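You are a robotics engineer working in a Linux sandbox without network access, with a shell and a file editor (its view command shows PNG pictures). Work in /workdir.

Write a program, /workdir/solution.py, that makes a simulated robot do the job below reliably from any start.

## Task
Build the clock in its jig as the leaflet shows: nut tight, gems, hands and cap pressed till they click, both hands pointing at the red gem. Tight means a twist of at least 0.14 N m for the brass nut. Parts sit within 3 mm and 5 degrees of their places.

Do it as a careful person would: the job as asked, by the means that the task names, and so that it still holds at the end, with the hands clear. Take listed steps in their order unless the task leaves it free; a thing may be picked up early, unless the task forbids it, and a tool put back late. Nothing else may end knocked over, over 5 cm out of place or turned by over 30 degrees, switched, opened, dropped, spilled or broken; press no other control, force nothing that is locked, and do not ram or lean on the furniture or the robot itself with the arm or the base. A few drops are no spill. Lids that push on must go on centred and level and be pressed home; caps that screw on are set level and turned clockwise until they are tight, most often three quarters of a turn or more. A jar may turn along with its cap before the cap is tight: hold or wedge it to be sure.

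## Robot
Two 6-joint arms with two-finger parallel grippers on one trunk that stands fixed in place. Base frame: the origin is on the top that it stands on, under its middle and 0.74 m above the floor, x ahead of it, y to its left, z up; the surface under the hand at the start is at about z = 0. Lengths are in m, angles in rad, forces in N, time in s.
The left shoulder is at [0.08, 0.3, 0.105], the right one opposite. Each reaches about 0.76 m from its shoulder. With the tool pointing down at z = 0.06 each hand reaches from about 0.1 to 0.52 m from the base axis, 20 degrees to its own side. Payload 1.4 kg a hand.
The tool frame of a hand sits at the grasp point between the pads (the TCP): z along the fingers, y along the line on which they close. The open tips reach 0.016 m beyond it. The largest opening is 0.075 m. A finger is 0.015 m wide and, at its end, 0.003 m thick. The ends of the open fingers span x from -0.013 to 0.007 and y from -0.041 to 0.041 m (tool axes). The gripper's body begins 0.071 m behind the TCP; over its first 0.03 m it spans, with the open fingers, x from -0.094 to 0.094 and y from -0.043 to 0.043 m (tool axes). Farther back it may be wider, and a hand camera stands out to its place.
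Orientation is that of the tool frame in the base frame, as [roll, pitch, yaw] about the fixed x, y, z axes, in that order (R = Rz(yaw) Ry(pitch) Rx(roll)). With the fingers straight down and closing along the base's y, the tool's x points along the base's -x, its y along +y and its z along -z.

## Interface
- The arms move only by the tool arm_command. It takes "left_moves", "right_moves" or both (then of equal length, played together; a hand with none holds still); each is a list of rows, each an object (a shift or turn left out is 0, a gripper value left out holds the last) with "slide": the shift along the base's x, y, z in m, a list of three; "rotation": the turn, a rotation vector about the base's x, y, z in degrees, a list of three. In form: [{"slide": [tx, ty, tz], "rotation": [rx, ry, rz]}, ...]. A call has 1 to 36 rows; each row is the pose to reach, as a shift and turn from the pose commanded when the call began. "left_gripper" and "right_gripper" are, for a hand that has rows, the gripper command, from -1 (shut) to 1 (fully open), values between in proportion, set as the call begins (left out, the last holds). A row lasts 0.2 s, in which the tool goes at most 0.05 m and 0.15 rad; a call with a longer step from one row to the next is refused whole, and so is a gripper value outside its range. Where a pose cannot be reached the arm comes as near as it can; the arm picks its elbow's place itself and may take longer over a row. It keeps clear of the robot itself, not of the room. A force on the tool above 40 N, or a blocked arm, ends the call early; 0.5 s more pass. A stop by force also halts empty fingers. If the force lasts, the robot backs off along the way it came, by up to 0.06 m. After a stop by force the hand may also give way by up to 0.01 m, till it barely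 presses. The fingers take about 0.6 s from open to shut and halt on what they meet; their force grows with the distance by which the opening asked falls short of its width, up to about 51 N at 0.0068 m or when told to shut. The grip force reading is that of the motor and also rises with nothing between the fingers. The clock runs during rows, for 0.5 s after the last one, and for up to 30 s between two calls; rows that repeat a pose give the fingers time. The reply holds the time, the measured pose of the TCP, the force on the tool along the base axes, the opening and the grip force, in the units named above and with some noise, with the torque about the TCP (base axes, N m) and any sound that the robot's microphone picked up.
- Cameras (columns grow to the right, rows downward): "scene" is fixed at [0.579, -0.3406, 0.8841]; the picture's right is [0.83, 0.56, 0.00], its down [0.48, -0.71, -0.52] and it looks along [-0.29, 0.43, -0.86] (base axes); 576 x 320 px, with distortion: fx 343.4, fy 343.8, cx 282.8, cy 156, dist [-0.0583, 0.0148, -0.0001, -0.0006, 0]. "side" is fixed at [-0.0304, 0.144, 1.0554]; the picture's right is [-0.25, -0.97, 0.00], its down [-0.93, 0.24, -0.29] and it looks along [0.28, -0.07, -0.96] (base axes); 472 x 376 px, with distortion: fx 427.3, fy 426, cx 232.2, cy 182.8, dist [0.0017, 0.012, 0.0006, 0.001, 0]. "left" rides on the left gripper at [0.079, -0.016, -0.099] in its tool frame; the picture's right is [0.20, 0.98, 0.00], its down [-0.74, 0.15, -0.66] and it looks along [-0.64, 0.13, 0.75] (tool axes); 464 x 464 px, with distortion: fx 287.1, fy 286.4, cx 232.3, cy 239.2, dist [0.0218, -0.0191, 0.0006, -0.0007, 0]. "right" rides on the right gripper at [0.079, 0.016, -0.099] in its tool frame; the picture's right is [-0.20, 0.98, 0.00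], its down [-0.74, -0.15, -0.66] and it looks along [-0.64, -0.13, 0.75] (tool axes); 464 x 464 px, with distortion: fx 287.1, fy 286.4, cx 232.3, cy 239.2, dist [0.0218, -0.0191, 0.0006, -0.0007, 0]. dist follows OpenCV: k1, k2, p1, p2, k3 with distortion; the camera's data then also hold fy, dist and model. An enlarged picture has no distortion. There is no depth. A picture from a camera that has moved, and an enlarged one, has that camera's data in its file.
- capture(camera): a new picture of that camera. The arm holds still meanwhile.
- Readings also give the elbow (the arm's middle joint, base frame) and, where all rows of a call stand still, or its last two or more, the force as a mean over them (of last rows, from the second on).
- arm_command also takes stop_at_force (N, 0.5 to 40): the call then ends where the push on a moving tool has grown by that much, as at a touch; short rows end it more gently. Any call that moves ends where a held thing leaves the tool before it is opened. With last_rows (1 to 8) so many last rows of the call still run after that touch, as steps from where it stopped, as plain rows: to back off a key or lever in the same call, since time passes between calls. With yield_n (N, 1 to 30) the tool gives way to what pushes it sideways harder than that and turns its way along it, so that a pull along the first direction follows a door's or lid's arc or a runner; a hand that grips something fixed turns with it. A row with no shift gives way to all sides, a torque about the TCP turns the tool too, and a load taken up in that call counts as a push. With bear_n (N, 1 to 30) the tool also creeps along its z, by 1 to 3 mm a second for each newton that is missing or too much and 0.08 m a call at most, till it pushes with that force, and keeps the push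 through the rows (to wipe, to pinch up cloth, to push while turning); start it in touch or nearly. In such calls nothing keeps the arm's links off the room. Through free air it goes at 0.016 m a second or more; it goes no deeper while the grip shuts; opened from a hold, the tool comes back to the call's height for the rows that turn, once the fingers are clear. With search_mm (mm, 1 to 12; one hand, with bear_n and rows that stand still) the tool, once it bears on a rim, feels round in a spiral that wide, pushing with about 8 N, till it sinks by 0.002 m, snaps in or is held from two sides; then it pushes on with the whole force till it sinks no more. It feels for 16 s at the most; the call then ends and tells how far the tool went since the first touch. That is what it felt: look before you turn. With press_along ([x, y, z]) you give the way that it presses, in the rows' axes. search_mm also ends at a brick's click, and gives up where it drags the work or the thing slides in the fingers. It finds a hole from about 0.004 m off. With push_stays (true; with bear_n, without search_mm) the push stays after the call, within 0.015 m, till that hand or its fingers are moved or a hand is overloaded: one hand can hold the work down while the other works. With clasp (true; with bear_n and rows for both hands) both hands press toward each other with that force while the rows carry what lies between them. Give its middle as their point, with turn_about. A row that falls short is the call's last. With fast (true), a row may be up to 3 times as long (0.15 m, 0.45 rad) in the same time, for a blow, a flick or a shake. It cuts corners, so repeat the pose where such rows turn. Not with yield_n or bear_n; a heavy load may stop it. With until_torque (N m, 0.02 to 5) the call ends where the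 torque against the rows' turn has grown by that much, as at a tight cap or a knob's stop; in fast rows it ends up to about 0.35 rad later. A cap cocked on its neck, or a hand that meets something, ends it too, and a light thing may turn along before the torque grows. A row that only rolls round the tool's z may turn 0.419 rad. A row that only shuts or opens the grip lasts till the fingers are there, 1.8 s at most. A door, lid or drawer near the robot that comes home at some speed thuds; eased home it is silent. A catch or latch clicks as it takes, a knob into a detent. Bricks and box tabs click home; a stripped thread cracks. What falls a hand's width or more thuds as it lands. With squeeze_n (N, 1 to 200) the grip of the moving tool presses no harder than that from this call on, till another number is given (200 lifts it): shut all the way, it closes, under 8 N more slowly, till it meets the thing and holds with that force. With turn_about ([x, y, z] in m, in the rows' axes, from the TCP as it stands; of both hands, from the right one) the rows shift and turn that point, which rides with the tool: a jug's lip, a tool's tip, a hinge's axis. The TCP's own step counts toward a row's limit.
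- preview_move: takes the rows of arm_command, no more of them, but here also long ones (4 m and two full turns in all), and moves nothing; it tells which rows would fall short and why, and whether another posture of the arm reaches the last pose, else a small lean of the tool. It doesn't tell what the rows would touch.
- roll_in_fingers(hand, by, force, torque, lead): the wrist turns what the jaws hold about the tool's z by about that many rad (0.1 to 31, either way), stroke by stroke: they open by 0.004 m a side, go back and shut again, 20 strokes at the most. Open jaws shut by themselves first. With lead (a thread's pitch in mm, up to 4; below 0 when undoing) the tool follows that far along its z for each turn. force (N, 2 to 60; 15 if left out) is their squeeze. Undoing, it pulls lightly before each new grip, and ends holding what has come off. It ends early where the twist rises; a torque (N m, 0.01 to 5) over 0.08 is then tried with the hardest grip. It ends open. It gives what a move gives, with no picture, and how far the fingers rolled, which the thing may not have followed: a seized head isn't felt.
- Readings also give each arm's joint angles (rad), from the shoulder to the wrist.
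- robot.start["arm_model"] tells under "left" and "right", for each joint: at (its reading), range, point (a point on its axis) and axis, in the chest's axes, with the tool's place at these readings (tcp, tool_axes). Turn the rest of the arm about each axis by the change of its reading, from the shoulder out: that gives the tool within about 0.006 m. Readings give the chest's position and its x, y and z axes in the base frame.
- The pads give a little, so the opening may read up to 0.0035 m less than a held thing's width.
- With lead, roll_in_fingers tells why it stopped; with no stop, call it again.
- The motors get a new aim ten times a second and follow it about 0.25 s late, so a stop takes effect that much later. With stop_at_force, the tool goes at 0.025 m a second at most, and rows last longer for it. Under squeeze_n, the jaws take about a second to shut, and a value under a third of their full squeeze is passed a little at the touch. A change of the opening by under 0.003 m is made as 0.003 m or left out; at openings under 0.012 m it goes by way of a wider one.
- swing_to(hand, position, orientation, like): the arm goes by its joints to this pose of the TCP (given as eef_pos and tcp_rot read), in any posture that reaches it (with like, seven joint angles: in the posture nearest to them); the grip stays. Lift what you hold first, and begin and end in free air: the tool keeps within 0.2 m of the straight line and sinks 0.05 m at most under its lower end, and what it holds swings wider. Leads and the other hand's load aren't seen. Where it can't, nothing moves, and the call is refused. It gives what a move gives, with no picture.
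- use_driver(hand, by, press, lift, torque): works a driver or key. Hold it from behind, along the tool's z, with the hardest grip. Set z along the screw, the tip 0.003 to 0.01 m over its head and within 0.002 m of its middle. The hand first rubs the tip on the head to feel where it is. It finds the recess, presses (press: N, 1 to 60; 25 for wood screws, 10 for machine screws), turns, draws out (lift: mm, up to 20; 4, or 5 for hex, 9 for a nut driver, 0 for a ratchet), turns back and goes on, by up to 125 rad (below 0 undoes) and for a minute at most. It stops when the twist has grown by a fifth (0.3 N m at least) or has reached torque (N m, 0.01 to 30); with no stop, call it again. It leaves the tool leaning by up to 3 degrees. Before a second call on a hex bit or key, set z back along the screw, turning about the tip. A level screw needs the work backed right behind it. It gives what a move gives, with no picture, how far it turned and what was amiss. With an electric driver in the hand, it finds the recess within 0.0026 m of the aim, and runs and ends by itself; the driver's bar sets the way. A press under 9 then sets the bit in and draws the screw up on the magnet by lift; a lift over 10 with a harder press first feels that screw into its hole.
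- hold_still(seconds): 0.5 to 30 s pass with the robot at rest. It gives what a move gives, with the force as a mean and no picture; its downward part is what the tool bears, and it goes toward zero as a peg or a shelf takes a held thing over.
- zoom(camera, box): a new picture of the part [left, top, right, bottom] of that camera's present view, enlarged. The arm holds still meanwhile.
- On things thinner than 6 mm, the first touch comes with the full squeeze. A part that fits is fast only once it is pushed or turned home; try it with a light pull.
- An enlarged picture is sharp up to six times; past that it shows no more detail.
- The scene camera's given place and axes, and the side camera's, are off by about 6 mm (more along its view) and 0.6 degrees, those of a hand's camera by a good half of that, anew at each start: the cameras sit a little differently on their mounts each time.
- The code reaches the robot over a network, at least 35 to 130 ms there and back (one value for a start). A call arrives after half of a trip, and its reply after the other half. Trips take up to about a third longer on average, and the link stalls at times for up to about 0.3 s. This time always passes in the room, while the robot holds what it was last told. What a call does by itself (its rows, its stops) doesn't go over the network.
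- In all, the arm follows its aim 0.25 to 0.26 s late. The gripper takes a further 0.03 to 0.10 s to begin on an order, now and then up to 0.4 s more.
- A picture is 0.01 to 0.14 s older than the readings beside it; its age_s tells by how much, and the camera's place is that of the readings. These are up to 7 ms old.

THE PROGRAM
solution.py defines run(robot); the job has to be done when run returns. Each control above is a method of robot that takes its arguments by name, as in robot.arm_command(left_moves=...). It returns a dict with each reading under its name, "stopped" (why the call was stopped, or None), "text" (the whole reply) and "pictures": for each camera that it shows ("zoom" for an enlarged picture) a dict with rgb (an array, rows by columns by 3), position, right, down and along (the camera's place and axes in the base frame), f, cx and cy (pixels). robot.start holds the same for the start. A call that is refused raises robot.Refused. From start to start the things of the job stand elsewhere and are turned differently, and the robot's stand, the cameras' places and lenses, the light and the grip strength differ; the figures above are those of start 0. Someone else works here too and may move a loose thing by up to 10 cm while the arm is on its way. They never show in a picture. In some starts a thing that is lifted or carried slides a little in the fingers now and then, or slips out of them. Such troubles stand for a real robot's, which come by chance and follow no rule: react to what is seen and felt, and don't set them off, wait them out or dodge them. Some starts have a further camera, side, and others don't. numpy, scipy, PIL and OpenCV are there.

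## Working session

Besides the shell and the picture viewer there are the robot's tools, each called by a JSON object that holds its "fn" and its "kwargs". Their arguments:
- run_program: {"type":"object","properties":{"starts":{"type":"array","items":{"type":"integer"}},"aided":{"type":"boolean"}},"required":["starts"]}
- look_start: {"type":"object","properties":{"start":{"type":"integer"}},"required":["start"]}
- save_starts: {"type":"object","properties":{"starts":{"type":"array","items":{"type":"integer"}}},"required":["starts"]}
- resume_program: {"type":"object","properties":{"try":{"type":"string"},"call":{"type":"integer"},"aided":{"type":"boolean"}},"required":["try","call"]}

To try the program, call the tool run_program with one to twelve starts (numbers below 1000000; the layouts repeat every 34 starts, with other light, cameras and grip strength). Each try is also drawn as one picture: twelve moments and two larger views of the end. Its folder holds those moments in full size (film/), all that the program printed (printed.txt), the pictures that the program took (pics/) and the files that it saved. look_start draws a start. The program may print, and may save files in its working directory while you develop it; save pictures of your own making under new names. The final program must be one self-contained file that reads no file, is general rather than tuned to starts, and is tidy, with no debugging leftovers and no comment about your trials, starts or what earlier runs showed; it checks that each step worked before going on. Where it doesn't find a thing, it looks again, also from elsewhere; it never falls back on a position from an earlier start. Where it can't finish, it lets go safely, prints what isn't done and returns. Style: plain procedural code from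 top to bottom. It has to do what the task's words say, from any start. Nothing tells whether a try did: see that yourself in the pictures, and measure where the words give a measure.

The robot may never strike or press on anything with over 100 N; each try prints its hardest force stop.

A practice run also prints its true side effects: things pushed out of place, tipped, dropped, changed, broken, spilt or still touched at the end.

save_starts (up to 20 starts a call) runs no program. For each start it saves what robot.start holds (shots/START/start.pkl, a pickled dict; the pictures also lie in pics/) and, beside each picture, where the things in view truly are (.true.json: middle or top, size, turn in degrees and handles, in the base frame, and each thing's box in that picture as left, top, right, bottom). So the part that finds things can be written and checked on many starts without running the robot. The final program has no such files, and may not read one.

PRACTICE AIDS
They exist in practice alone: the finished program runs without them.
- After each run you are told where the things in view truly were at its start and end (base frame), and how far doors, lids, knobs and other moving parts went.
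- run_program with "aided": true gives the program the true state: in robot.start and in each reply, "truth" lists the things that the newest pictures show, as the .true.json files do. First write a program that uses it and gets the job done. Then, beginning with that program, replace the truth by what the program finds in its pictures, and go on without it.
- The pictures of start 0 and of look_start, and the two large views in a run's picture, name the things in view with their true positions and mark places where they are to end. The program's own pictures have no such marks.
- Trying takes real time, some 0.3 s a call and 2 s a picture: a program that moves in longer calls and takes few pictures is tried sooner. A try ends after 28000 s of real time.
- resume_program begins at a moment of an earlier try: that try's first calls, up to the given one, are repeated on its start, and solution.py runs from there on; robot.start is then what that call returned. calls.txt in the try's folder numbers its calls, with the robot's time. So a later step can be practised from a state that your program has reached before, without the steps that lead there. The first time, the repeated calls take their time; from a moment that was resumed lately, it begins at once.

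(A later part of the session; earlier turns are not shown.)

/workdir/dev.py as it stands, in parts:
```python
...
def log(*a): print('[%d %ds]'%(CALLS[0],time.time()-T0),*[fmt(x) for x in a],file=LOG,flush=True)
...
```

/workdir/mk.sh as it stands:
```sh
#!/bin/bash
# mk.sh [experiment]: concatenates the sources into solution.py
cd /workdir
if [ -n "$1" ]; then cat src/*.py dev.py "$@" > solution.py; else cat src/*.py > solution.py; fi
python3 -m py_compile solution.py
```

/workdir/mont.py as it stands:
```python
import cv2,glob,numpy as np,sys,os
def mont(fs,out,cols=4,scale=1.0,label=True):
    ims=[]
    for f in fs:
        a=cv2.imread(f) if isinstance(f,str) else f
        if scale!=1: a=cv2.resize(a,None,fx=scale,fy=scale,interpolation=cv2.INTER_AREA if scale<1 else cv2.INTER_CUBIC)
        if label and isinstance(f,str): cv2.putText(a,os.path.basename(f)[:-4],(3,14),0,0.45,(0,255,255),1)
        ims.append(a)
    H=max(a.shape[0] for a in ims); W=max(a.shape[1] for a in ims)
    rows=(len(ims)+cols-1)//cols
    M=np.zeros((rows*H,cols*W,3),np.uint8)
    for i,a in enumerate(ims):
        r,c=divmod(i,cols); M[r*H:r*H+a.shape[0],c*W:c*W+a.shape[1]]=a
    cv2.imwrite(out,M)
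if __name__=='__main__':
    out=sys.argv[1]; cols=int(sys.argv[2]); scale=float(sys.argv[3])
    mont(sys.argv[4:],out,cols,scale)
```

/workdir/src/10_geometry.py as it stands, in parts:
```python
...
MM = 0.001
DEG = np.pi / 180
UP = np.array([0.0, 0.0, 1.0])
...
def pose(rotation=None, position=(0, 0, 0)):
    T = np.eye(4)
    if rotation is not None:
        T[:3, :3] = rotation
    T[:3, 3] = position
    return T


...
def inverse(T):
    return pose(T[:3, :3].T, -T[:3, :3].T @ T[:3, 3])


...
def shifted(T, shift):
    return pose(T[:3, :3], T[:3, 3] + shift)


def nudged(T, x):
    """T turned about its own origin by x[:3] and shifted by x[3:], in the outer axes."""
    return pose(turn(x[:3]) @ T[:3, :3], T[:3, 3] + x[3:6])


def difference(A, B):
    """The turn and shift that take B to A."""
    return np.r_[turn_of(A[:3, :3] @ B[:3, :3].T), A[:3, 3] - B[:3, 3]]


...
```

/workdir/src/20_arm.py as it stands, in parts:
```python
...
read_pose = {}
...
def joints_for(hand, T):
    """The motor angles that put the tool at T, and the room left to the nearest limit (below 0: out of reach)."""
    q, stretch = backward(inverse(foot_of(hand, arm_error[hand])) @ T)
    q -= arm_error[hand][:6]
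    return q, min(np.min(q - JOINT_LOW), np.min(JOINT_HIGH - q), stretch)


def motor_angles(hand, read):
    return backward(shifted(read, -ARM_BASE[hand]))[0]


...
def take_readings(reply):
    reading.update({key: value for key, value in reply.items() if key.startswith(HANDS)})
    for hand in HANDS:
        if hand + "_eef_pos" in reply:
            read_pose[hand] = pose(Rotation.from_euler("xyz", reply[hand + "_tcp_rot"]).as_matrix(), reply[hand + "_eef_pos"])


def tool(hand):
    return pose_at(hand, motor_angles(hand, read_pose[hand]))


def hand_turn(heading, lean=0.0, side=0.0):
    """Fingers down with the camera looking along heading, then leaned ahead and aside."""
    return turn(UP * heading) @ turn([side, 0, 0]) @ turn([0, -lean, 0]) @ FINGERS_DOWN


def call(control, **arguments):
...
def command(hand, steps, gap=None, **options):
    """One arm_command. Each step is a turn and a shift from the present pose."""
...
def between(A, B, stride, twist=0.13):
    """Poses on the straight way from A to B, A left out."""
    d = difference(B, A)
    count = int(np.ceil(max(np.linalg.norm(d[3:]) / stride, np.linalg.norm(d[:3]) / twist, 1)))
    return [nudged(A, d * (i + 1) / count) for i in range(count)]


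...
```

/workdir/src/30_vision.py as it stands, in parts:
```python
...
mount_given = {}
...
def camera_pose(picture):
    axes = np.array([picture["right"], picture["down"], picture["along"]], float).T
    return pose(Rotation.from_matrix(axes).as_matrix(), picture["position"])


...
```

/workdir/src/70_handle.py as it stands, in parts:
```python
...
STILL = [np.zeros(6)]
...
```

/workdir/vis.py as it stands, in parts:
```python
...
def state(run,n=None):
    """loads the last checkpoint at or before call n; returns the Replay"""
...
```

View /workdir/v/a.png

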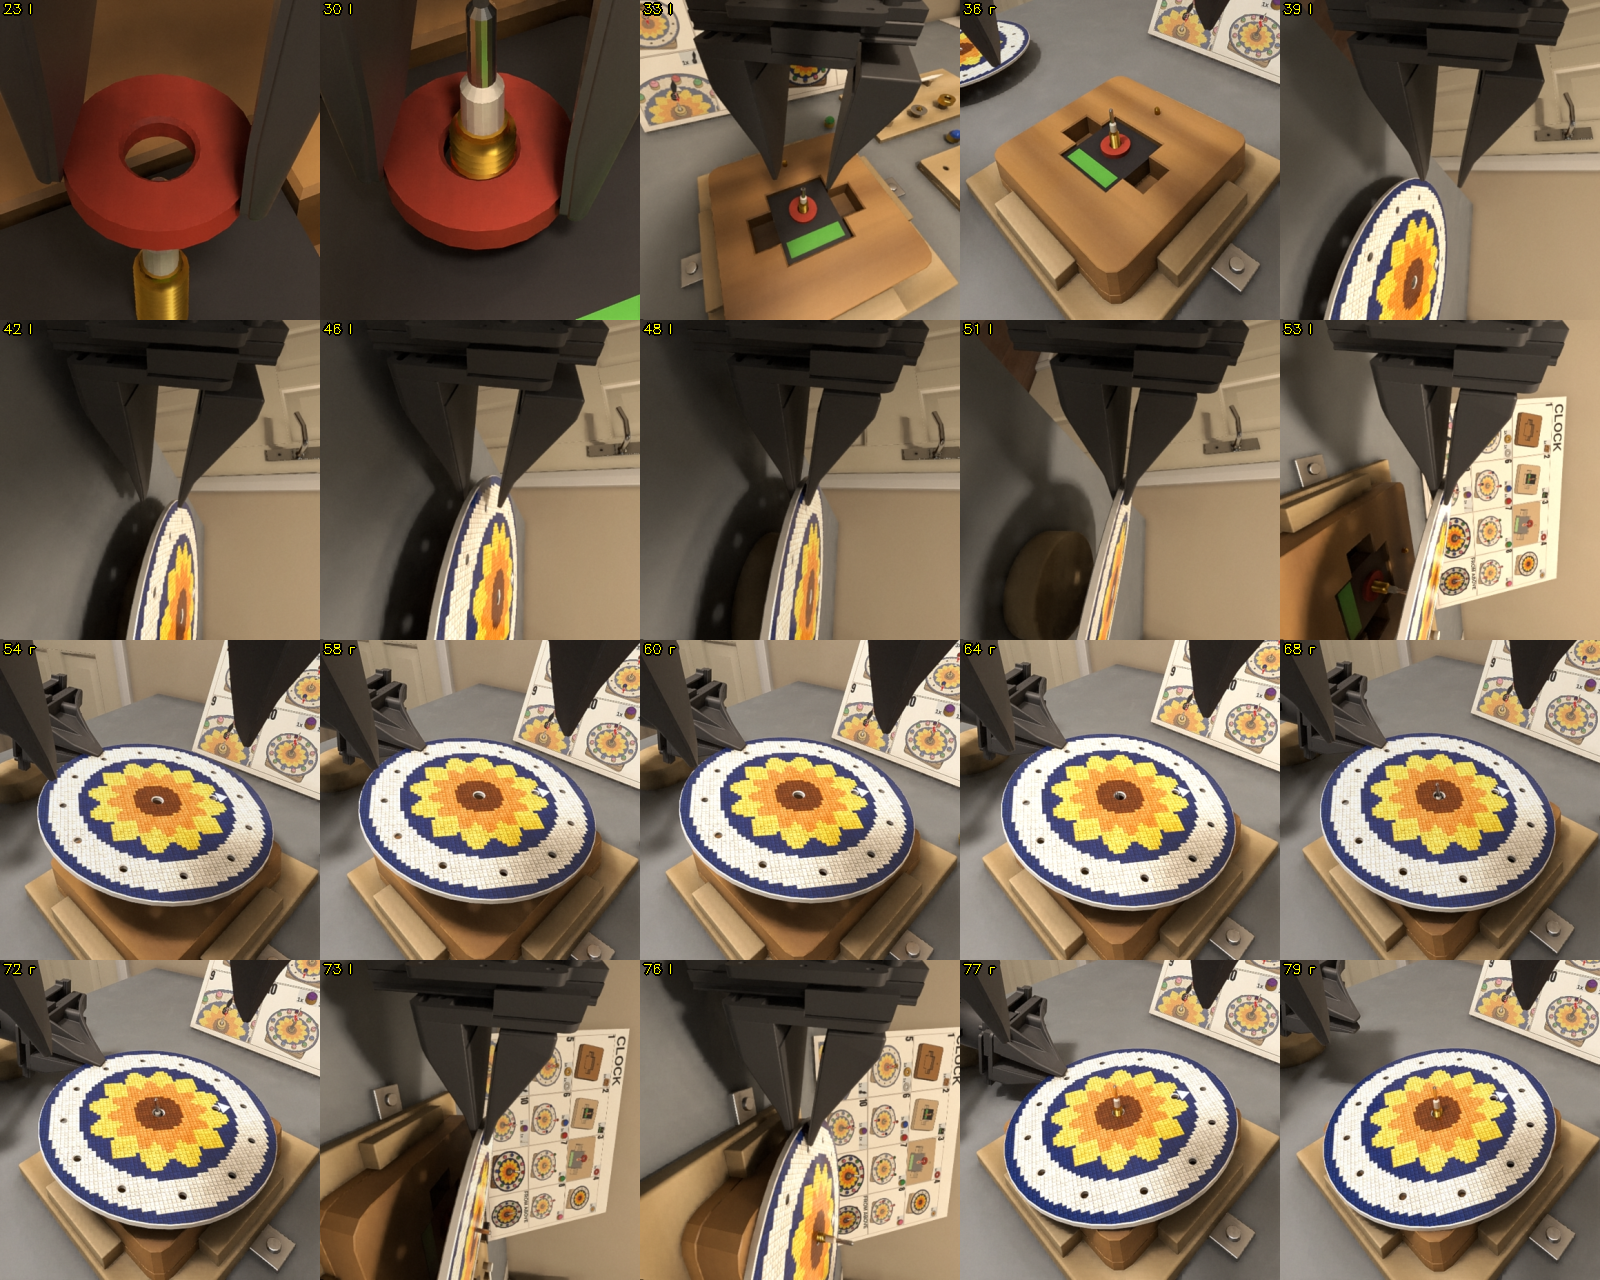

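```bash
cd /workdir && cat > c1.py <<'E'
# c1.py run a b : per call, the asked step and what the arm did
from vis import *
R=state(sys.argv[1]); a,b=int(sys.argv[2]),int(sys.argv[3]); prev={}
for i,(name,args,r) in enumerate(R.calls[:b]):
    if not isinstance(r,dict): print(i+1,r); continue
    before={h:read_pose[h].copy() for h in read_pose}; take_readings(r)
    for h,p in r['pictures'].items():
        read_pose[args['camera']]=camera_pose(p)@inverse(mount_given[args['camera']])
    if i+1<a: continue
    h=args.get('camera') or args.get('hand') or ('left' if 'left_moves' in args else 'right')
    d=difference(read_pose[h],before[h]); rows=args.get(h+'_moves')
    print(i+1,name[:7],h[0],'t%.1f'%r.get('clock',0),rows and (len(rows),np.round(np.array(rows[-1]['slide'])/MM,1).tolist()),'did',np.round(d[3:]/MM,1),'at',np.round(tool(h)[:3,3]/MM,1),'F',r.get(h+'_contact_force'),r.get('stopped') or '',{k:v for k,v in args.items() if 'moves' not in k and k not in('camera','box')} or '', 'q',np.round(motor_angles(h,read_pose[h]),2) if len(sys.argv)>4 else '')
E
python3 c1.py 011_start0 3 30 q
```

```text
3 arm_com l t177.4 (3, [0.9, 1.4, -2.1]) did [ 0.4  1.5 -2.3] at [410.8 -34.1  52.6] F [-0.1, -0.6, 0.5]   q [-0.86  0.85  0.88  1.34  0.01 -1.81]
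4 zoom l t0.0 None did [-0.5  1.2  0.1] at [410.3 -32.9  52.7] F None   q [-0.86  0.84  0.9   1.33  0.01 -1.81]
5 arm_com l t179.3 (4, [2.7, 2.2, -9.5]) did [ 5.3  1.3 -8.9] at [415.4 -31.5  44.2] F [-3.4, 4.0, -1.1]   q [-0.85  0.89  0.83  1.35 -0.01 -1.73]
6 arm_com l t180.5 (3, [-2.6, 0.9, -0.6]) did [-2.4  0.4 -1.5] at [413.  -31.   42.8] F [-0.8, 1.2, -1.3]   q [-0.85  0.9   0.84  1.35 -0.02 -1.7 ]
7 arm_com l t181.9 (4, [-0.2, 0.2, -11.1]) did [ -1.9   2.3 -14.4] at [411.  -28.4  28.7] F [3.1, -3.1, 0.9]   q [-0.85  0.9   0.89  1.31 -0.02 -1.7 ]
8 arm_com l t183.1 (3, [1.7, -2.1, 3.3]) did [ 0.9 -2.3  2.4] at [412.  -30.8  30.8] F [2.9, -2.7, 0.0]   q [-0.85  0.88  0.91  1.28 -0.02 -1.7 ]
9 arm_com l t184.2 (3, [0.8, 0.2, 0.9]) did [ 1.6 -0.8  2. ] at [413.6 -31.6  32.7] F [-0.8, 1.0, -1.2]   q [-0.84  0.88  0.9   1.29 -0.03 -1.7 ]
10 arm_com l t185.4 (3, [-0.8, 1.0, -1.1]) did [0.4 0.  2.7] at [414.  -31.7  35.4] F [0.9, 0.2, 0.4]   q [-0.84  0.88  0.89  1.3  -0.03 -1.71]
11 arm_com l t187.4 (3, [0.0, 0.0, 0.0]) did [-0.3 -0.1 -0.5] at [413.7 -31.8  35. ] F [-2.5, 2.7, 0.3]  {'squeeze_n': 7, 'left_gripper': -1.0} q [-0.84  0.89  0.87  1.31 -0.03 -1.7 ]
12 arm_com l t188.7 (4, [-0.0, 0.5, 22.0]) did [-0.3  1.2 22.1] at [413.4 -31.1  57.1] F [-3.6, 4.1, -1.8]   q [-0.84  0.9   0.77  1.41 -0.03 -1.7 ]
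13 zoom l t0.0 None did [-0.3  1.3  0.3] at [413.  -29.8  57.4] F None   q [-0.84  0.89  0.79  1.4  -0.03 -1.7 ]
14 arm_com l t194.5 (25, [-87.5, 166.4, 39.0]) did [-88.6 165.1  37.7] at [320.4 130.7 101.6] F [-0.9, -0.1, 1.2]   q [-0.59  0.31  1.54  1.22  0.01  0.  ]
15 arm_com l t195.7 (3, [1.0, 1.3, 1.3]) did [2.  0.8 0.3] at [322.4 131.5 101.8] F [-2.0, 2.0, 0.3]   q [-0.59  0.32  1.54  1.22  0.02  0.01]
16 capture l t0.0 None did [-0.1  0.   0.2] at [322.3 131.5 102. ] F None   q [-0.59  0.31  1.54  1.22  0.02  0.01]
17 zoom l t0.0 None did [-0.1 -0.  -0.1] at [322.2 131.5 101.9] F None   q [-0.59  0.31  1.54  1.22  0.02  0.01]
18 arm_com l t197.2 (3, [2.3, 0.4, -6.8]) did [ 2.1  0.6 -6.2] at [324.3 132.2  96.2] F [-2.6, 0.2, -0.1]   q [-0.59  0.36  1.51  1.24  0.03  0.  ]
19 arm_com l t198.3 (3, [0.2, -0.2, -0.5]) did [ 0.9 -0.3 -1. ] at [325.2 131.9  95.2] F [-2.4, 1.9, -0.7]   q [-0.59  0.37  1.5   1.24  0.03  0.  ]
20 arm_com l t199.7 (3, [-0.7, 0.1, 0.5]) did [-0.3  0.3  0. ] at [324.9 132.2  95.2] F [0.4, -0.7, 1.0]   q [-0.59  0.36  1.51  1.24  0.03  0.  ]
21 arm_com l t200.9 (3, [-0.4, -0.2, 0.5]) did [-0.7  0.5  0.8] at [324.2 132.7  96.1] F [-0.1, -0.3, 0.0]   q [-0.59  0.37  1.5   1.25  0.03  0.  ]
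22 capture l t0.0 None did [-0.3  0.   0.2] at [323.9 132.7  96.3] F None   q [-0.59  0.36  1.5   1.25  0.03  0.  ]
23 zoom l t0.0 None did [0. 0. 0.] at [323.9 132.7  96.3] F None   q [-0.59  0.36  1.5   1.25  0.03  0.  ]
24 arm_com l t202.8 (5, [-0.1, -0.3, -20.2]) did [ -0.7  -0.2 -20.2] at [323.1 132.8  76. ] F [2.1, -1.0, 0.9]   q [-0.59  0.37  1.58  1.17  0.03  0.  ]
25 arm_com l t203.9 (3, [0.6, -0.1, -0.0]) did [ 0.9  0.4 -0.9] at [324.  133.2  75.1] F [1.4, -2.0, 0.6]   q [-0.59  0.36  1.59  1.16  0.03  0.01]
26 arm_com l t205.1 (3, [-0.3, -0.5, 0.9]) did [-0.8  0.5  1.4] at [323.2 133.7  76.4] F [1.3, -1.8, 1.0]   q [-0.59  0.35  1.59  1.16  0.03  0.  ]
27 arm_com l t206.3 (3, [0.5, -1.0, -0.5]) did [ 0.3 -0.7 -0.5] at [323.5 133.   75.9] F [1.4, 0.2, 0.2]   q [-0.59  0.35  1.6   1.15  0.03  0.  ]
28 arm_com l t207.6 (4, [0.2, -0.5, -14.0]) did [  0.6  -1.  -11.7] at [324.  132.2  64.1] F [0.9, -0.2, 0.4]   q [-0.59  0.36  1.63  1.1   0.03  0.  ]
29 arm_com l t208.8 (3, [-0.4, 0.5, -2.3]) did [-0.5  0.3 -2.9] at [323.5 132.6  61.3] F [-1.6, 0.3, 0.3]   q [-0.59  0.37  1.63  1.1   0.03  0.01]
30 zoom l t0.0 None did [-0.3 -0.2  0.2] at [323.2 132.3  61.5] F None   q [-0.59  0.37  1.64  1.1   0.03  0.01]
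```

```bash
cd /workdir && cat > c2.py <<'E'
from vis import *
np.set_printoptions(precision=1,suppress=True,linewidth=200,formatter={'float':lambda x:'%5.1f'%x})
def series(runs,hand):
    C=None; out=[]
    for run,upto in runs:
        R=state(run)
        if C is None: C=read_pose[hand].copy()
        for i,(name,args,r) in enumerate(R.calls[:upto]):
            if not isinstance(r,dict): continue
            take_readings(r); rows=args.get(hand+'_moves'); q0=motor_angles(hand,C)
            if rows: C=nudged(C,np.r_[np.array(rows[-1]['rotation'])*DEG,rows[-1]['slide']])
            elif args.get('camera')==hand: read_pose[hand]=camera_pose(list(r['pictures'].values())[0])@inverse(mount_given[hand])
            else: continue
            q=motor_angles(hand,C); out.append((run[:3],i+1,name[:4],(q-q0)*1000,(motor_angles(hand,read_pose[hand])-q)*1000,difference(read_pose[hand],C)[3:]/MM,r.get(hand+'_contact_force'),len(rows or [])))
            if 'bear_n' in args: C=read_pose[hand].copy()
    return out
if __name__=='__main__':
  for o in series([('010_start0',78),('011_start0',33)],'left'):
    if o[1]>43 or o[0]=='011': print(o[0],'%3d'%o[1],o[2],'%2d'%o[7],'dq',np.clip(o[3],-99,99),'err',o[4],'mm',o[5],o[6] or '')
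E
python3 c2.py
```

```text
010  44 arm_  3 dq [  0.0   0.0   0.0   0.0   0.0   0.0] err [  2.6  -3.3  -1.6   0.5   2.1  -1.6] mm [ -0.8  -0.1   0.9] [0.1, 0.2, 0.0]
010  46 arm_ 36 dq [-99.0  99.0 -46.4 -99.0  20.6  99.0] err [  2.7  -1.4   3.3   9.2  -8.8  -7.5] mm [ -1.9   2.4  -1.0] [-0.5, 0.6, -1.4]
010  47 arm_  8 dq [-88.5  99.0  -2.5 -11.1   2.4   4.6] err [  1.7   1.1  -1.8   3.1  -7.8 -10.9] mm [ -0.4   0.1   0.2] [-0.6, 1.5, -0.2]
010  48 arm_  2 dq [ -6.2  -6.4   4.1  -3.9  11.4  16.2] err [ -0.0   7.1  -6.1   7.2  -7.1 -11.2] mm [ -0.8  -0.0  -0.2] [0.2, 1.3, -0.7]
010  49 zoom  0 dq [  0.0   0.0   0.0   0.0   0.0   0.0] err [ -0.5   4.7  -4.4   7.4  -6.9  -9.2] mm [ -1.1   0.3   0.0] 
010  50 arm_  2 dq [  9.3  -7.7  44.1 -54.1 -18.9 -14.0] err [ -0.4   1.7  -1.5   6.0   7.5   3.7] mm [  0.4   1.4   0.0] [0.3, -2.5, -0.1]
010  51 arm_  2 dq [  0.4   5.5  -4.7   1.4 -14.5 -15.0] err [  0.4  -4.0   3.2   2.0   9.2   8.5] mm [  0.6   1.7   0.3] [-2.1, 0.6, -0.4]
010  52 arm_  3 dq [ -1.5  21.4  27.3 -43.9  -1.7  -4.2] err [  1.0  -3.8  -2.0   5.8   7.9   6.7] mm [  1.0   1.0   1.5] [-0.3, -0.3, 1.4]
010  53 arm_  2 dq [ -0.6  -0.2   5.3  -4.0   1.3   1.9] err [  0.9  -4.4   1.0   4.3   6.5   5.5] mm [  0.5   1.4   0.9] [-0.6, -0.2, -0.5]
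010  54 arm_  2 dq [  0.1   0.5  -3.0   1.6   1.5   1.2] err [  1.4  -5.9   5.0   0.8   5.2   3.7] mm [  0.4   1.7   0.4] [-0.6, 1.4, -0.6]
010  55 arm_  2 dq [ -0.5   1.6  -4.0   3.5   1.3   1.8] err [  1.8  -7.3   8.3  -2.3   3.9   2.0] mm [  0.2   1.9  -0.0] [-0.1, 1.0, -0.1]
010  56 arm_  3 dq [  0.0   0.0   0.0   0.0   0.0   0.0] err [ -0.7  -5.4   6.5  -2.2   5.8   0.6] mm [  0.1   1.4  -0.1] [-0.8, 1.5, 0.2]
010  57 arm_  3 dq [  1.3 -27.4 -60.2  87.6   0.0  -1.3] err [ -3.1   2.6   2.2  -5.9   5.8   2.0] mm [  0.3  -0.6  -1.3] [0.7, -0.3, -2.2]
010  58 zoom  0 dq [  0.0   0.0   0.0   0.0   0.0   0.0] err [ -4.3   0.4   3.3  -4.9   5.6   3.7] mm [ -0.3  -0.3  -1.0] 
010  59 arm_ 13 dq [ 99.0  99.0 -99.0  99.0   6.6 -99.0] err [  0.4  -5.4   0.3  -2.3   0.4   4.1] mm [  0.4  -0.3   1.5] [-1.3, 0.0, -0.7]
010  60 arm_  2 dq [ -3.3   4.7   5.9  -6.9   4.1  -2.3] err [  1.7  -5.8  -0.9   2.8  -2.7   6.3] mm [ -0.5   0.1   2.0] [-2.2, -0.2, 0.2]
010  61 capt  0 dq [  0.0   0.0   0.0   0.0   0.0   0.0] err [  1.1  -8.3   1.8   2.1  -2.7   8.8] mm [ -1.1   0.2   2.1] 
010  62 zoom  0 dq [  0.0   0.0   0.0   0.0   0.0   0.0] err [  1.1  -8.2   1.8   2.2  -2.7   8.8] mm [ -1.1   0.3   2.1] 
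010  63 arm_  2 dq [ -1.5   8.5  22.4 -28.7  -1.2  -7.2] err [  0.9  -2.7  -4.2   8.4  -1.8   9.6] mm [ -1.0   0.3   2.0] [0.3, 1.1, -0.8]
010  64 arm_  2 dq [  0.8  -3.2   3.6  -5.7  -1.0  -3.3] err [  3.1   0.3   1.4   3.3  -1.8  10.0] mm [ -1.0   1.1  -0.4] [0.8, -1.6, 0.3]
010  65 arm_  2 dq [ -2.2  -3.0  -5.6   5.2   0.0  -0.4] err [  3.7   2.2   5.3  -0.7  -0.8   3.0] mm [ -0.6   1.6  -1.9] [0.4, -0.4, -1.1]
010  66 arm_  2 dq [ -0.6  -1.8  -3.9   4.1  -0.9   7.0] err [  2.9   1.0   9.2  -5.8  -0.5  -2.5] mm [ -0.4   1.5  -2.5] [2.0, 0.3, -2.6]
010  67 capt  0 dq [  0.0   0.0   0.0   0.0   0.0   0.0] err [  2.9  -2.2  11.6  -5.7  -0.5  -1.9] mm [ -0.9   1.8  -2.1] 
010  68 zoom  0 dq [  0.0   0.0   0.0   0.0   0.0   0.0] err [  2.6  -2.0  11.4  -5.7  -0.5  -1.7] mm [ -0.9   1.7  -2.1] 
010  69 arm_  2 dq [  0.4  -0.2  -1.4   2.6   0.8   7.6] err [  4.0   2.9   1.5  -1.0  -1.3  -9.6] mm [  0.8   1.3  -1.3] [-0.9, 1.4, -1.0]
010  70 arm_  2 dq [ -1.1  -1.9   7.7  -4.7   0.8   7.1] err [  2.7   4.2  -2.7   2.7  -1.2 -16.4] mm [  1.0   1.0  -0.6] [1.6, 0.0, 0.6]
010  71 arm_  2 dq [  1.2  -1.3   4.2  -3.7  -0.0   6.9] err [  0.9   5.7  -6.4   5.8  -0.6 -13.7] mm [  0.8   0.3  -0.1] [0.3, -0.1, -0.1]
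010  72 arm_  2 dq [  1.8  -1.5   3.7  -3.1  -0.7  -2.7] err [  1.2   6.3  -0.9   3.8   0.3 -12.2] mm [  0.0   1.1  -1.6] [2.1, -1.6, 0.3]
010  73 arm_  4 dq [  0.0   0.0   0.0   0.0   0.0   0.0] err [  0.5  12.8  77.3 -98.6  -3.9  -9.0] mm [  0.8  -0.8 -23.6] [-0.9, 1.2, 6.1]
010  74 zoom  0 dq [  0.0   0.0   0.0   0.0   0.0   0.0] err [ -0.7  -2.2   2.4   0.3   1.2   1.3] mm [ -0.6   0.4   0.2] 
010  75 capt  0 dq [  0.0   0.0   0.0   0.0   0.0   0.0] err [ -0.8  -2.2   2.5   0.3   1.4   1.1] mm [ -0.6   0.4   0.2] 
010  76 arm_  3 dq [  0.0   0.0   0.0   0.0   0.0   0.0] err [ -3.6   2.9  -0.6   1.2   7.0   0.4] mm [ -0.2   0.1  -0.6] [0.6, -0.9, 6.3]
010  77 arm_  5 dq [  1.6 -28.1 -99.0  99.0  -0.0  -1.6] err [ -1.6  13.8   0.2  -2.9   7.0   1.3] mm [  0.8   0.1  -4.2] [0.3, 0.9, -1.2]
010  78 capt  0 dq [  0.0   0.0   0.0   0.0   0.0   0.0] err [ -1.6   9.9   5.0  -3.9   6.2   1.3] mm [ -0.1   0.6  -4.1] 
011   1 arm_  3 dq [  0.0   0.0   0.0   0.0   0.0   0.0] err [ -2.5   8.4   2.2  -3.1   7.6   0.2] mm [  0.4   0.2  -3.0] [1.9, -1.1, 0.5]
011   2 arm_ 22 dq [-99.0  99.0 -99.0  99.0  -3.0 -99.0] err [ -5.5 -10.0  24.0 -25.9   7.8  25.8] mm [ -0.6  -1.2  -0.9] [-1.1, 1.0, 0.4]
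011   3 arm_  3 dq [  3.4  -0.9   9.8  -2.7   1.4 -26.1] err [ -5.9  -4.1  13.3 -15.1   7.0  23.2] mm [ -1.1  -1.1  -1.1] [-0.1, -0.6, 0.5]
011   4 zoom  0 dq [  0.0   0.0   0.0   0.0   0.0   0.0] err [ -4.7 -14.2  30.9 -24.2   5.6  21.5] mm [ -1.6   0.1  -1.0] 
011   5 arm_  4 dq [ 16.0  46.8 -54.3  18.6 -32.3  99.0] err [ -5.5  -8.5  20.5 -21.7  17.6   1.1] mm [  1.0  -0.8  -0.4] [-3.4, 4.0, -1.1]
011   6 arm_  3 dq [  0.9  -6.8  12.8  -3.7 -11.4  20.5] err [ -7.0  -0.5   9.7 -16.0  21.0   2.8] mm [  1.3  -1.4  -1.3] [-0.8, 1.2, -1.3]
011   7 arm_  4 dq [  1.1 -10.7  63.3 -55.1  -3.3  -1.2] err [ -8.0  10.2   2.6  -2.0  24.4   5.7] mm [ -0.4   0.7  -4.6] [3.1, -3.1, 0.9]
011   8 arm_  3 dq [  1.0  -9.7   5.5 -13.3  -3.6  -2.8] err [ -8.4   3.0  18.6 -14.6  21.1   8.6] mm [ -1.2   0.5  -5.5] [2.9, -2.7, 0.0]
011   9 arm_  3 dq [  0.3   7.3 -16.5  12.9   3.5  -3.0] err [ -7.0  -2.8  25.0 -24.7  16.6   9.1] mm [ -0.4  -0.6  -4.4] [-0.8, 1.0, -1.2]
011  10 arm_  3 dq [ -1.4   5.5  -5.7   9.7   4.5  -0.4] err [ -5.0  -6.0  15.9 -21.9  12.0   8.8] mm [  0.9  -1.6  -0.6] [0.9, 0.2, 0.4]
011  11 arm_  3 dq [  0.0   0.0   0.0   0.0   0.0   0.0] err [ -5.6   4.1  -1.0  -8.0  12.1  10.3] mm [  0.6  -1.7  -1.1] [-2.5, 2.7, 0.3]
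011  12 arm_  4 dq [  0.7  12.5 -99.0  98.0   0.0  -0.7] err [ -5.2  -1.3   8.4 -12.1  12.0  10.8] mm [  0.3  -1.0  -1.0] [-3.6, 4.1, -1.8]
011  13 zoom  0 dq [  0.0   0.0   0.0   0.0   0.0   0.0] err [ -3.6 -10.9  24.6 -19.5  11.2  10.7] mm [ -0.1   0.3  -0.6] 
011  14 arm_ 25 dq [ 99.0 -99.0  99.0 -99.0  59.7  99.0] err [  0.2  10.3  -4.8   6.3  -9.2   0.8] mm [ -1.1  -1.0  -1.9] [-0.9, -0.1, 1.2]
011  15 arm_  3 dq [ -0.8   0.2  -5.2   4.9  13.5   6.8] err [  0.9  13.1  -4.8   1.8 -10.3  -0.9] mm [ -0.1  -1.6  -2.9] [-2.0, 2.0, 0.3]
011  16 capt  0 dq [  0.0   0.0   0.0   0.0   0.0   0.0] err [  1.4  12.4  -4.6   2.0 -11.4  -0.5] mm [ -0.3  -1.5  -2.7] 
011  17 zoom  0 dq [  0.0   0.0   0.0   0.0   0.0   0.0] err [  1.2  11.8  -3.7   1.3 -11.3  -0.4] mm [ -0.3  -1.6  -2.8] 
011  18 arm_  3 dq [  2.7  50.9 -35.8  29.8   3.0  -3.8] err [  0.2   5.8   1.5  -3.1  -8.6   0.8] mm [ -0.5  -1.3  -2.3] [-2.6, 0.2, -0.1]
011  19 arm_  3 dq [  0.9   6.3  -5.8   4.8  -2.6  -1.2] err [  0.3   6.3   2.3  -6.8  -6.0   3.1] mm [  0.2  -1.4  -2.7] [-2.4, 1.9, -0.7]
011  20 arm_  3 dq [ -0.0  -0.5  -0.9   3.6  -2.6  -2.3] err [  0.5   5.1   5.5 -11.0  -3.4   5.1] mm [  0.7  -1.2  -3.2] [0.4, -0.7, 1.0]
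011  21 arm_  3 dq [ -0.2   1.2  -3.1   4.3  -2.6  -2.0] err [  0.6   5.1   4.6  -7.5  -0.8   5.3] mm [  0.4  -0.5  -2.8] [-0.1, -0.3, 0.0]
011  22 capt  0 dq [  0.0   0.0   0.0   0.0   0.0   0.0] err [  0.6   3.4   6.1  -7.9  -1.4   6.4] mm [  0.1  -0.4  -2.6] 
011  23 zoom  0 dq [  0.0   0.0   0.0   0.0   0.0   0.0] err [  0.6   3.4   6.1  -7.9  -1.4   6.4] mm [  0.1  -0.4  -2.6] 
011  24 arm_  5 dq [ -0.1  -6.7  87.4 -95.4  -1.4   0.2] err [ -1.3  11.7  -3.8   4.1   0.7   7.0] mm [ -0.5  -0.4  -2.6] [2.1, -1.0, 0.9]
011  25 arm_  3 dq [  1.9  -7.6   9.0 -11.7  -2.1  -0.6] err [ -0.0  19.1  -9.3   9.6   1.9   8.5] mm [ -0.3   0.1  -3.5] [1.4, -2.0, 0.6]
011  26 arm_  3 dq [ -1.2  -7.3   5.4  -5.5  -1.2  -1.5] err [  1.5  15.3  -6.1  10.5   2.0   8.7] mm [ -0.8   1.1  -3.0] [1.3, -1.8, 1.0]
011  27 arm_  3 dq [ -1.5   3.7  -3.0  -1.0  -0.2  -0.3] err [  1.3  10.5  -0.2   5.7   3.2   9.7] mm [ -1.1   1.3  -3.0] [1.4, 0.2, 0.2]
011  28 arm_  4 dq [ -0.4  13.6  38.2 -48.1  -1.2  -0.4] err [  1.6   3.5  -1.0   4.9   1.5  10.1] mm [ -0.7   0.9  -0.7] [0.9, -0.2, 0.4]
011  29 arm_  3 dq [ -0.4   7.6   0.0   1.0   1.7  -0.4] err [  1.5   5.1  -0.7   4.4   0.7  11.0] mm [ -0.8   0.7  -1.3] [-1.6, 0.3, 0.3]
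011  30 zoom  0 dq [  0.0   0.0   0.0   0.0   0.0   0.0] err [  1.0   3.7   0.4   4.0  -0.4  11.5] mm [ -1.2   0.5  -1.1] 
011  31 arm_  3 dq [  0.0   0.0   0.0   0.0   0.0   0.0] err [  1.9   4.0   1.4   3.5   0.7  10.6] mm [ -1.0   1.0  -1.4] [0.0, -0.6, 1.2]
011  32 arm_  6 dq [  1.5 -20.2 -99.0  99.0   0.0  -1.5] err [  0.6   9.5   0.3  -0.0   0.6   9.9] mm [ -0.1  -0.1  -3.0] [-1.8, 0.2, -1.6]
011  33 capt  0 dq [  0.0   0.0   0.0   0.0   0.0   0.0] err [ -0.0   8.1   1.1  -0.3   0.5  11.8] mm [ -0.4  -0.3  -2.8] 
```

```bash
cd /workdir && cat > exp.py <<'E'
def run(r):
    global robot
    robot=r; take_readings(r.start); hand='right'; C=read_pose[hand].copy()
    def go(T,stride=0.03,rest=1):
        nonlocal C
        way=between(C,T,stride)+[T]*rest
        command(hand,[difference(W,C) for W in way]); C=T
    err=lambda: np.round(difference(read_pose[hand],C)[3:]/MM,1).tolist()
    for reach in (0.25,0.36,0.44):
        T=pose(hand_turn(0),[0.06+reach,-0.3,0.13])
        for mode in ('rows','hold','rows','hold'):
            go(shifted(T,0.02*UP)); go(T,0.012); out=[err()]
            for k in range(9):
                if mode=='rows': command(hand,STILL)
                else: call('hold_still',seconds=0.7)
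                out.append(err())
            log(reach,mode,' '.join('%4.1f,%4.1f,%4.1f |'%tuple(o) for o in out))
E
./mk.sh exp.py
```

```text
(no output)
```

{"fn": "run_program", "kwargs": {"starts": [5,6]}}

```text
start 5: the program ran to its end; ended at 135 s after 132 calls; force stops 0; side effects: none; picture: runs/012_start5/film.png
truly, at the start (base frame, m): clock movement middle [0.182, 0.458, 0.027], turned -144.0 degrees; rubber washer middle [0.424, 0.148, 0.02], turned -89.0 degrees; clock dial middle [0.42, 0.546, 0.032], turned -88.0 degrees; steel washer middle [0.425, 0.098, 0.019], turned -89.0 degrees; brass nut middle [0.426, 0.048, 0.022], turned -89.0 degrees; hour hand middle [0.484, 0.137, 0.022], turned -179.0 degrees; minute hand middle [0.487, 0.027, 0.022], turned -179.0 degrees; green gem middle [0.292, 0.115, 0.017], turned -90.0 degrees; pink gem middle [0.275, -0.032, 0.008], turned 160.0 degrees; blue gem middle [0.252, 0.155, 0.017], turned -90.0 degrees; green gem middle [0.332, -0.01, 0.008], turned -120.0 degrees; pink gem middle [0.199, 0.067, 0.008], turned 25.0 degrees; blue gem middle [0.373, 0.19, 0.009], turned 20.0 degrees; green gem middle [0.081, 0.102, 0.009], turned -138.0 degrees; pink gem middle [0.223, 0.235, 0.009], turned 169.0 degrees; blue gem middle [0.36, -0.047, 0.009], turned 9.0 degrees
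truly, at the end (base frame, m): clock movement middle [0.182, 0.458, 0.027], turned -144.0 degrees; rubber washer middle [0.424, 0.148, 0.02], turned -89.0 degrees; clock dial middle [0.42, 0.546, 0.032], turned -88.0 degrees; steel washer middle [0.425, 0.098, 0.019], turned -89.0 degrees; brass nut middle [0.426, 0.048, 0.022], turned -89.0 degrees; hour hand middle [0.484, 0.137, 0.022], turned -179.0 degrees; minute hand middle [0.487, 0.027, 0.022], turned -179.0 degrees; green gem middle [0.292, 0.115, 0.017], turned -90.0 degrees; pink gem middle [0.275, -0.032, 0.008], turned 160.0 degrees; blue gem middle [0.252, 0.155, 0.017], turned -90.0 degrees; green gem middle [0.332, -0.01, 0.008], turned -120.0 degrees; pink gem middle [0.199, 0.067, 0.008], turned 25.0 degrees; blue gem middle [0.373, 0.19, 0.009], turned 20.0 degrees; green gem middle [0.081, 0.102, 0.009], turned -138.0 degrees; pink gem middle [0.223, 0.235, 0.009], turned 169.0 degrees; blue gem middle [0.36, -0.047, 0.009], turned 9.0 degrees

start 6: the program ran to its end; ended at 136 s after 132 calls; force stops 0; side effects: lantern post is still touched; picture: runs/012_start6/film.png
truly, at the start (base frame, m): clock movement middle [0.153, 0.512, 0.027], turned 107.0 degrees; rubber washer middle [0.422, 0.165, 0.02], turned -90.0 degrees; clock dial middle [0.365, 0.631, 0.032], turned -100.0 degrees; steel washer middle [0.422, 0.115, 0.019], turned -90.0 degrees; brass nut middle [0.422, 0.065, 0.022], turned -90.0 degrees; hour hand middle [0.482, 0.152, 0.022], turned 180.0 degrees; minute hand middle [0.482, 0.042, 0.022], turned -180.0 degrees; centre cap middle [0.375, -0.014, 0.006], turned 21.0 degrees; green gem middle [0.297, 0.121, 0.017], turned -93.0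 degrees; pink gem middle [0.335, 0.079, 0.017], turned -93.0 degrees; blue gem middle [0.204, 0.145, 0.008], turned -58.0 degrees; green gem middle [0.287, -0.028, 0.008], turned -83.0 degrees; pink gem middle [0.204, -0.01, 0.008], turned -77.0 degrees; blue gem middle [0.337, 0.119, 0.017], turned -93.0 degrees; green gem middle [0.164, 0.197, 0.009], turned -102.0 degrees; pink gem middle [0.3, 0.161, 0.017], turned -93.0 degrees
truly, at the end (base frame, m): clock movement middle [0.153, 0.512, 0.027], turned 107.0 degrees; rubber washer middle [0.422, 0.165, 0.02], turned -90.0 degrees; clock dial middle [0.365, 0.631, 0.032], turned -100.0 degrees; steel washer middle [0.422, 0.115, 0.019], turned -90.0 degrees; brass nut middle [0.422, 0.065, 0.022], turned -90.0 degrees; hour hand middle [0.482, 0.152, 0.022], turned 180.0 degrees; minute hand middle [0.482, 0.042, 0.022], turned -180.0 degrees; centre cap middle [0.375, -0.014, 0.006], turned 21.0 degrees; green gem middle [0.297, 0.121, 0.017], turned -93.0 degrees; pink gem middle [0.335, 0.079, 0.017], turned -93.0 degrees; blue gem middle [0.204, 0.145, 0.008], turned -58.0 degrees; green gem middle [0.287, -0.028, 0.008], turned -83.0 degrees; pink gem middle [0.204, -0.01, 0.008], turned -77.0 degrees; blue gem middle [0.337, 0.119, 0.017], turned -93.0 degrees; green gem middle [0.164, 0.197, 0.009], turned -102.0 degrees; pink gem middle [0.3, 0.161, 0.017], turned -93.0 degrees
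```

```bash
cd /workdir && cut -d' ' -f3- runs/012_start5/log.txt | grep -v '>' ; echo; cut -d' ' -f3- runs/012_start6/log.txt | grep -v '>'
```

```text
0.25 rows -1.9, 1.0, 1.6 | -1.6, 1.0, 1.5 | -1.7, 1.0, 1.5 | -1.7, 0.9, 1.4 | -1.7, 0.9, 1.4 | -1.7, 0.9, 1.4 | -1.8, 0.9, 1.3 | -1.8, 0.9, 1.3 | -1.8, 0.9, 1.3 | -1.8, 0.9, 1.3 |
0.25 hold -1.7, 0.9, 1.4 | -1.4, 0.9, 1.2 | -1.4, 0.9, 1.2 | -1.5, 0.9, 1.1 | -1.5, 0.9, 1.1 | -1.5, 0.9, 1.1 | -1.6, 0.8, 1.0 | -1.6, 0.8, 1.0 | -1.6, 0.8, 1.0 | -1.6, 0.8, 1.0 |
0.25 rows -1.7, 0.5, 0.5 | -1.3, 0.5, 0.4 | -1.3, 0.5, 0.4 | -1.4, 0.5, 0.4 | -1.4, 0.5, 0.4 | -1.4, 0.4, 0.3 | -1.4, 0.4, 0.3 | -1.4, 0.4, 0.3 | -1.5, 0.4, 0.3 | -1.5, 0.4, 0.3 |
0.25 hold -1.7, 0.9, 0.1 | -1.4, 0.9,-0.1 | -1.5, 0.9,-0.1 | -1.5, 0.9,-0.2 | -1.5, 0.9,-0.2 | -1.6, 0.9,-0.2 | -1.6, 0.9,-0.3 | -1.6, 0.9,-0.3 | -1.6, 0.9,-0.3 | -1.6, 0.9,-0.3 |
0.36 rows -11.3, 0.8,-4.1 | -10.9, 0.8,-4.2 | -10.9, 0.8,-4.2 | -11.0, 0.8,-4.2 | -11.0, 0.8,-4.1 | -11.0, 0.8,-4.1 | -11.0, 0.8,-4.1 | -11.0, 0.8,-4.1 | -11.1, 0.8,-4.1 | -11.1, 0.7,-4.1 |
0.36 hold -10.9, 0.5,-3.3 | -10.6, 0.7,-3.3 | -10.6, 0.7,-3.3 | -10.7, 0.7,-3.3 | -10.7, 0.7,-3.2 | -10.7, 0.7,-3.2 | -10.7, 0.7,-3.2 | -10.8, 0.6,-3.2 | -10.8, 0.6,-3.1 | -10.8, 0.6,-3.1 |
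0.36 rows -11.3, 0.8,-3.9 | -11.0, 0.7,-4.0 | -11.0, 0.7,-4.0 | -11.1, 0.7,-4.0 | -11.1, 0.7,-4.0 | -11.1, 0.7,-3.9 | -11.1, 0.7,-3.9 | -11.1, 0.7,-3.9 | -11.1, 0.7,-3.9 | -11.2, 0.7,-3.9 |
0.36 hold -11.3, 0.3,-3.9 | -11.0, 0.3,-4.0 | -11.0, 0.3,-4.0 | -11.0, 0.2,-4.0 | -11.1, 0.2,-4.0 | -11.1, 0.2,-4.0 | -11.1, 0.2,-3.9 | -11.1, 0.2,-3.9 | -11.1, 0.2,-3.9 | -11.1, 0.2,-3.9 |
0.44 rows -64.6, 0.9,-18.3 | -64.5, 0.9,-18.7 | -64.5, 0.9,-18.7 | -64.5, 0.9,-18.6 | -64.6, 0.9,-18.6 | -64.6, 0.9,-18.6 | -64.6, 0.9,-18.6 | -64.6, 0.9,-18.6 | -64.6, 0.9,-18.5 | -64.6, 0.9,-18.5 |
0.44 hold -65.7, 1.3,-19.2 | -65.5, 1.3,-19.2 | -65.5, 1.3,-19.2 | -65.5, 1.3,-19.2 | -65.6, 1.3,-19.1 | -65.6, 1.3,-19.1 | -65.6, 1.3,-19.1 | -65.6, 1.3,-19.0 | -65.7, 1.3,-19.0 | -65.7, 1.3,-18.9 |
0.44 rows -64.6, 1.8,-19.4 | -64.3, 1.8,-19.4 | -64.4, 1.8,-19.4 | -64.4, 1.8,-19.4 | -64.4, 1.8,-19.4 | -64.4, 1.8,-19.4 | -64.4, 1.8,-19.3 | -64.5, 1.8,-19.3 | -64.5, 1.8,-19.3 | -64.5, 1.8,-19.3 |
0.44 hold -66.0, 2.1,-19.1 | -65.6, 2.2,-19.2 | -65.6, 2.2,-19.2 | -65.7, 2.2,-19.1 | -65.7, 2.2,-19.1 | -65.7, 2.2,-19.1 | -65.8, 2.2,-19.0 | -65.8, 2.2,-19.0 | -65.8, 2.2,-19.0 | -65.8, 2.2,-18.9 |

0.25 rows -2.8, 0.7, 2.0 | -2.8, 0.8, 1.6 | -2.9, 0.8, 1.6 | -2.9, 0.8, 1.6 | -2.9, 0.8, 1.6 | -3.0, 0.8, 1.5 | -3.0, 0.8, 1.5 | -3.0, 0.8, 1.5 | -3.0, 0.8, 1.5 | -3.0, 0.8, 1.5 |
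0.25 hold -2.5, 1.3, 0.5 | -2.2, 1.3, 0.4 | -2.3, 1.3, 0.3 | -2.3, 1.2, 0.3 | -2.3, 1.2, 0.3 | -2.4, 1.2, 0.3 | -2.4, 1.2, 0.3 | -2.4, 1.2, 0.3 | -2.4, 1.2, 0.2 | -2.4, 1.2, 0.2 |
0.25 rows -2.0, 0.5, 0.0 | -1.8, 0.2, 0.0 | -1.8, 0.2, 0.0 | -1.9, 0.2,-0.1 | -1.9, 0.2,-0.1 | -1.9, 0.1,-0.1 | -1.9, 0.1,-0.1 | -1.9, 0.1,-0.1 | -1.9, 0.1,-0.1 | -1.9, 0.1,-0.2 |
0.25 hold -3.0, 0.3,-0.1 | -2.7, 0.3,-0.2 | -2.7, 0.3,-0.2 | -2.7, 0.3,-0.2 | -2.8, 0.2,-0.2 | -2.8, 0.2,-0.2 | -2.8, 0.2,-0.2 | -2.9, 0.2,-0.2 | -2.9, 0.2,-0.2 | -2.9, 0.2,-0.2 |
0.36 rows -12.5, 1.1,-3.3 | -12.3, 1.1,-3.3 | -12.3, 1.1,-3.3 | -12.3, 1.1,-3.3 | -12.3, 1.1,-3.3 | -12.4, 1.1,-3.3 | -12.4, 1.1,-3.2 | -12.4, 1.1,-3.2 | -12.4, 1.1,-3.2 | -12.4, 1.1,-3.2 |
0.36 hold -11.8, 0.8,-3.7 | -11.6, 0.8,-3.8 | -11.6, 0.8,-3.8 | -11.7, 0.8,-3.7 | -11.7, 0.8,-3.7 | -11.7, 0.8,-3.7 | -11.8, 0.8,-3.6 | -11.8, 0.7,-3.6 | -11.8, 0.7,-3.6 | -11.8, 0.7,-3.5 |
0.36 rows -12.8, 0.5,-4.1 | -12.6, 0.5,-4.2 | -12.6, 0.5,-4.1 | -12.6, 0.5,-4.1 | -12.7, 0.5,-4.1 | -12.7, 0.5,-4.1 | -12.7, 0.5,-4.0 | -12.7, 0.5,-4.0 | -12.7, 0.5,-4.0 | -12.7, 0.5,-4.0 |
0.36 hold -11.8, 0.4,-5.7 | -11.3, 0.2,-5.8 | -11.3, 0.2,-5.8 | -11.3, 0.2,-5.8 | -11.4, 0.2,-5.8 | -11.4, 0.2,-5.7 | -11.4, 0.2,-5.7 | -11.5, 0.2,-5.7 | -11.5, 0.2,-5.6 | -11.5, 0.2,-5.6 |
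0.44 rows -66.2, 0.2,-19.0 | -65.8, 0.2,-19.0 | -65.9, 0.2,-19.0 | -65.9, 0.2,-19.0 | -65.9, 0.2,-19.0 | -65.9, 0.2,-18.9 | -65.9, 0.2,-18.9 | -65.9, 0.2,-18.9 | -65.9, 0.2,-18.9 | -65.9, 0.2,-18.9 |
0.44 hold -66.7,-0.9,-18.4 | -66.2,-0.1,-18.7 | -66.2,-0.1,-18.6 | -66.3,-0.1,-18.6 | -66.3,-0.1,-18.6 | -66.3,-0.1,-18.6 | -66.3,-0.2,-18.5 | -66.4,-0.2,-18.5 | -66.4,-0.2,-18.5 | -66.4,-0.2,-18.4 |
0.44 rows -64.9, 0.1,-17.9 | -64.8, 0.2,-17.7 | -64.8, 0.2,-17.7 | -64.8, 0.2,-17.7 | -64.9, 0.2,-17.7 | -64.9, 0.2,-17.6 | -64.9, 0.2,-17.6 | -64.9, 0.2,-17.6 | -64.9, 0.2,-17.6 | -64.9, 0.2,-17.6 |
0.44 hold -64.6, 0.9,-18.9 | -64.3, 0.9,-18.9 | -64.1, 0.9,-18.9 | -64.1, 0.9,-19.0 | -64.0, 0.6,-19.2 | -64.0, 0.6,-19.2 | -64.0, 0.6,-19.2 | -63.9, 0.6,-19.2 | -64.0, 0.6,-19.2 | -64.0, 0.5,-19.2 |
```

```bash
cd /workdir && cat > exp.py <<'E'
def run(r):
    global robot
    robot=r; take_readings(r.start); hand='left'; C=read_pose[hand].copy()
    def go(T,stride=0.03,rest=1):
        nonlocal C
        way=between(C,T,stride)+[T]*rest
        command(hand,[difference(W,C) for W in way]); C=T
    err=lambda: np.round(difference(read_pose[hand],C)[3:]/MM,1).tolist()
    for reach,heading,lean in ((0.33,0,0),(0.40,-100,0),(0.44,-170+70,0),(0.40,0,0),(0.42,0,20)):
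        T=pose(hand_turn(heading*DEG,lean*DEG),[0.06+reach,0.29,0.06]); log(np.array(joints_for(hand,T)[0]*100),joints_for(hand,T)[1])
        for mode in ('rows','hold','small'):
            go(shifted(T,0.012*UP)); go(T,0.012); out=[err()]
            for k in range(9):
                if mode=='rows': command(hand,STILL)
                elif mode=='hold': call('hold_still',seconds=0.7)
                else: go(shifted(C,np.random.normal(0,.0005,3)))
                out.append(err())
            log(reach,mode,' '.join('%4.1f,%4.1f,%4.1f |'%tuple(o) for o in out))
E
./mk.sh exp.py
```

```text
(no output)
```

{"fn": "run_program", "kwargs": {"starts": [0]}}

```text
start 0: the program ran to its end; ended at 170 s after 165 calls; force stops 0; side effects: none; picture: runs/013_start0/film.png
truly, at the start (base frame, m): clock movement middle [0.172, 0.071, 0.027], turned -88.0 degrees; rubber washer middle [0.422, -0.035, 0.02], turned -90.0 degrees; clock dial middle [0.325, 0.429, 0.032], turned -76.0 degrees; steel washer middle [0.422, -0.085, 0.019], turned -90.0 degrees; brass nut middle [0.422, -0.135, 0.022], turned -90.0 degrees; hour hand middle [0.482, -0.048, 0.022], turned 180.0 degrees; minute hand middle [0.482, -0.158, 0.022], turned -180.0 degrees; centre cap middle [0.407, -0.207, 0.014], turned -137.0 degrees; green gem middle [0.292, -0.085, 0.017], turned -90.0 degrees; pink gem middle [0.332, -0.125, 0.017], turned -90.0 degrees; blue gem middle [0.171, -0.041, 0.008], turned 39.0 degrees; green gem middle [0.365, -0.231, 0.008], turned 16.0 degrees; pink gem middle [0.319, -0.276, 0.008], turned -114.0 degrees; blue gem middle [0.332, -0.085, 0.017], turned -90.0 degrees; green gem middle [0.252, -0.125, 0.017], turned -90.0 degrees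; pink gem middle [0.292, -0.045, 0.017], turned -90.0 degrees
truly, at the end (base frame, m): clock movement middle [0.172, 0.071, 0.027], turned -88.0 degrees; rubber washer middle [0.422, -0.035, 0.02], turned -90.0 degrees; clock dial middle [0.325, 0.429, 0.032], turned -76.0 degrees; steel washer middle [0.422, -0.085, 0.019], turned -90.0 degrees; brass nut middle [0.422, -0.135, 0.022], turned -90.0 degrees; hour hand middle [0.482, -0.048, 0.022], turned 180.0 degrees; minute hand middle [0.482, -0.158, 0.022], turned -180.0 degrees; centre cap middle [0.407, -0.207, 0.014], turned -137.0 degrees; green gem middle [0.292, -0.085, 0.017], turned -90.0 degrees; pink gem middle [0.332, -0.125, 0.017], turned -90.0 degrees; blue gem middle [0.171, -0.041, 0.008], turned 39.0 degrees; green gem middle [0.365, -0.231, 0.008], turned 16.0 degrees; pink gem middle [0.319, -0.276, 0.008], turned -114.0 degrees; blue gem middle [0.332, -0.085, 0.017], turned -90.0 degrees; green gem middle [0.252, -0.125, 0.017], turned -90.0 degrees; pink gem middle [0.292, -0.045, 0.017], turned -90.0 degrees
```

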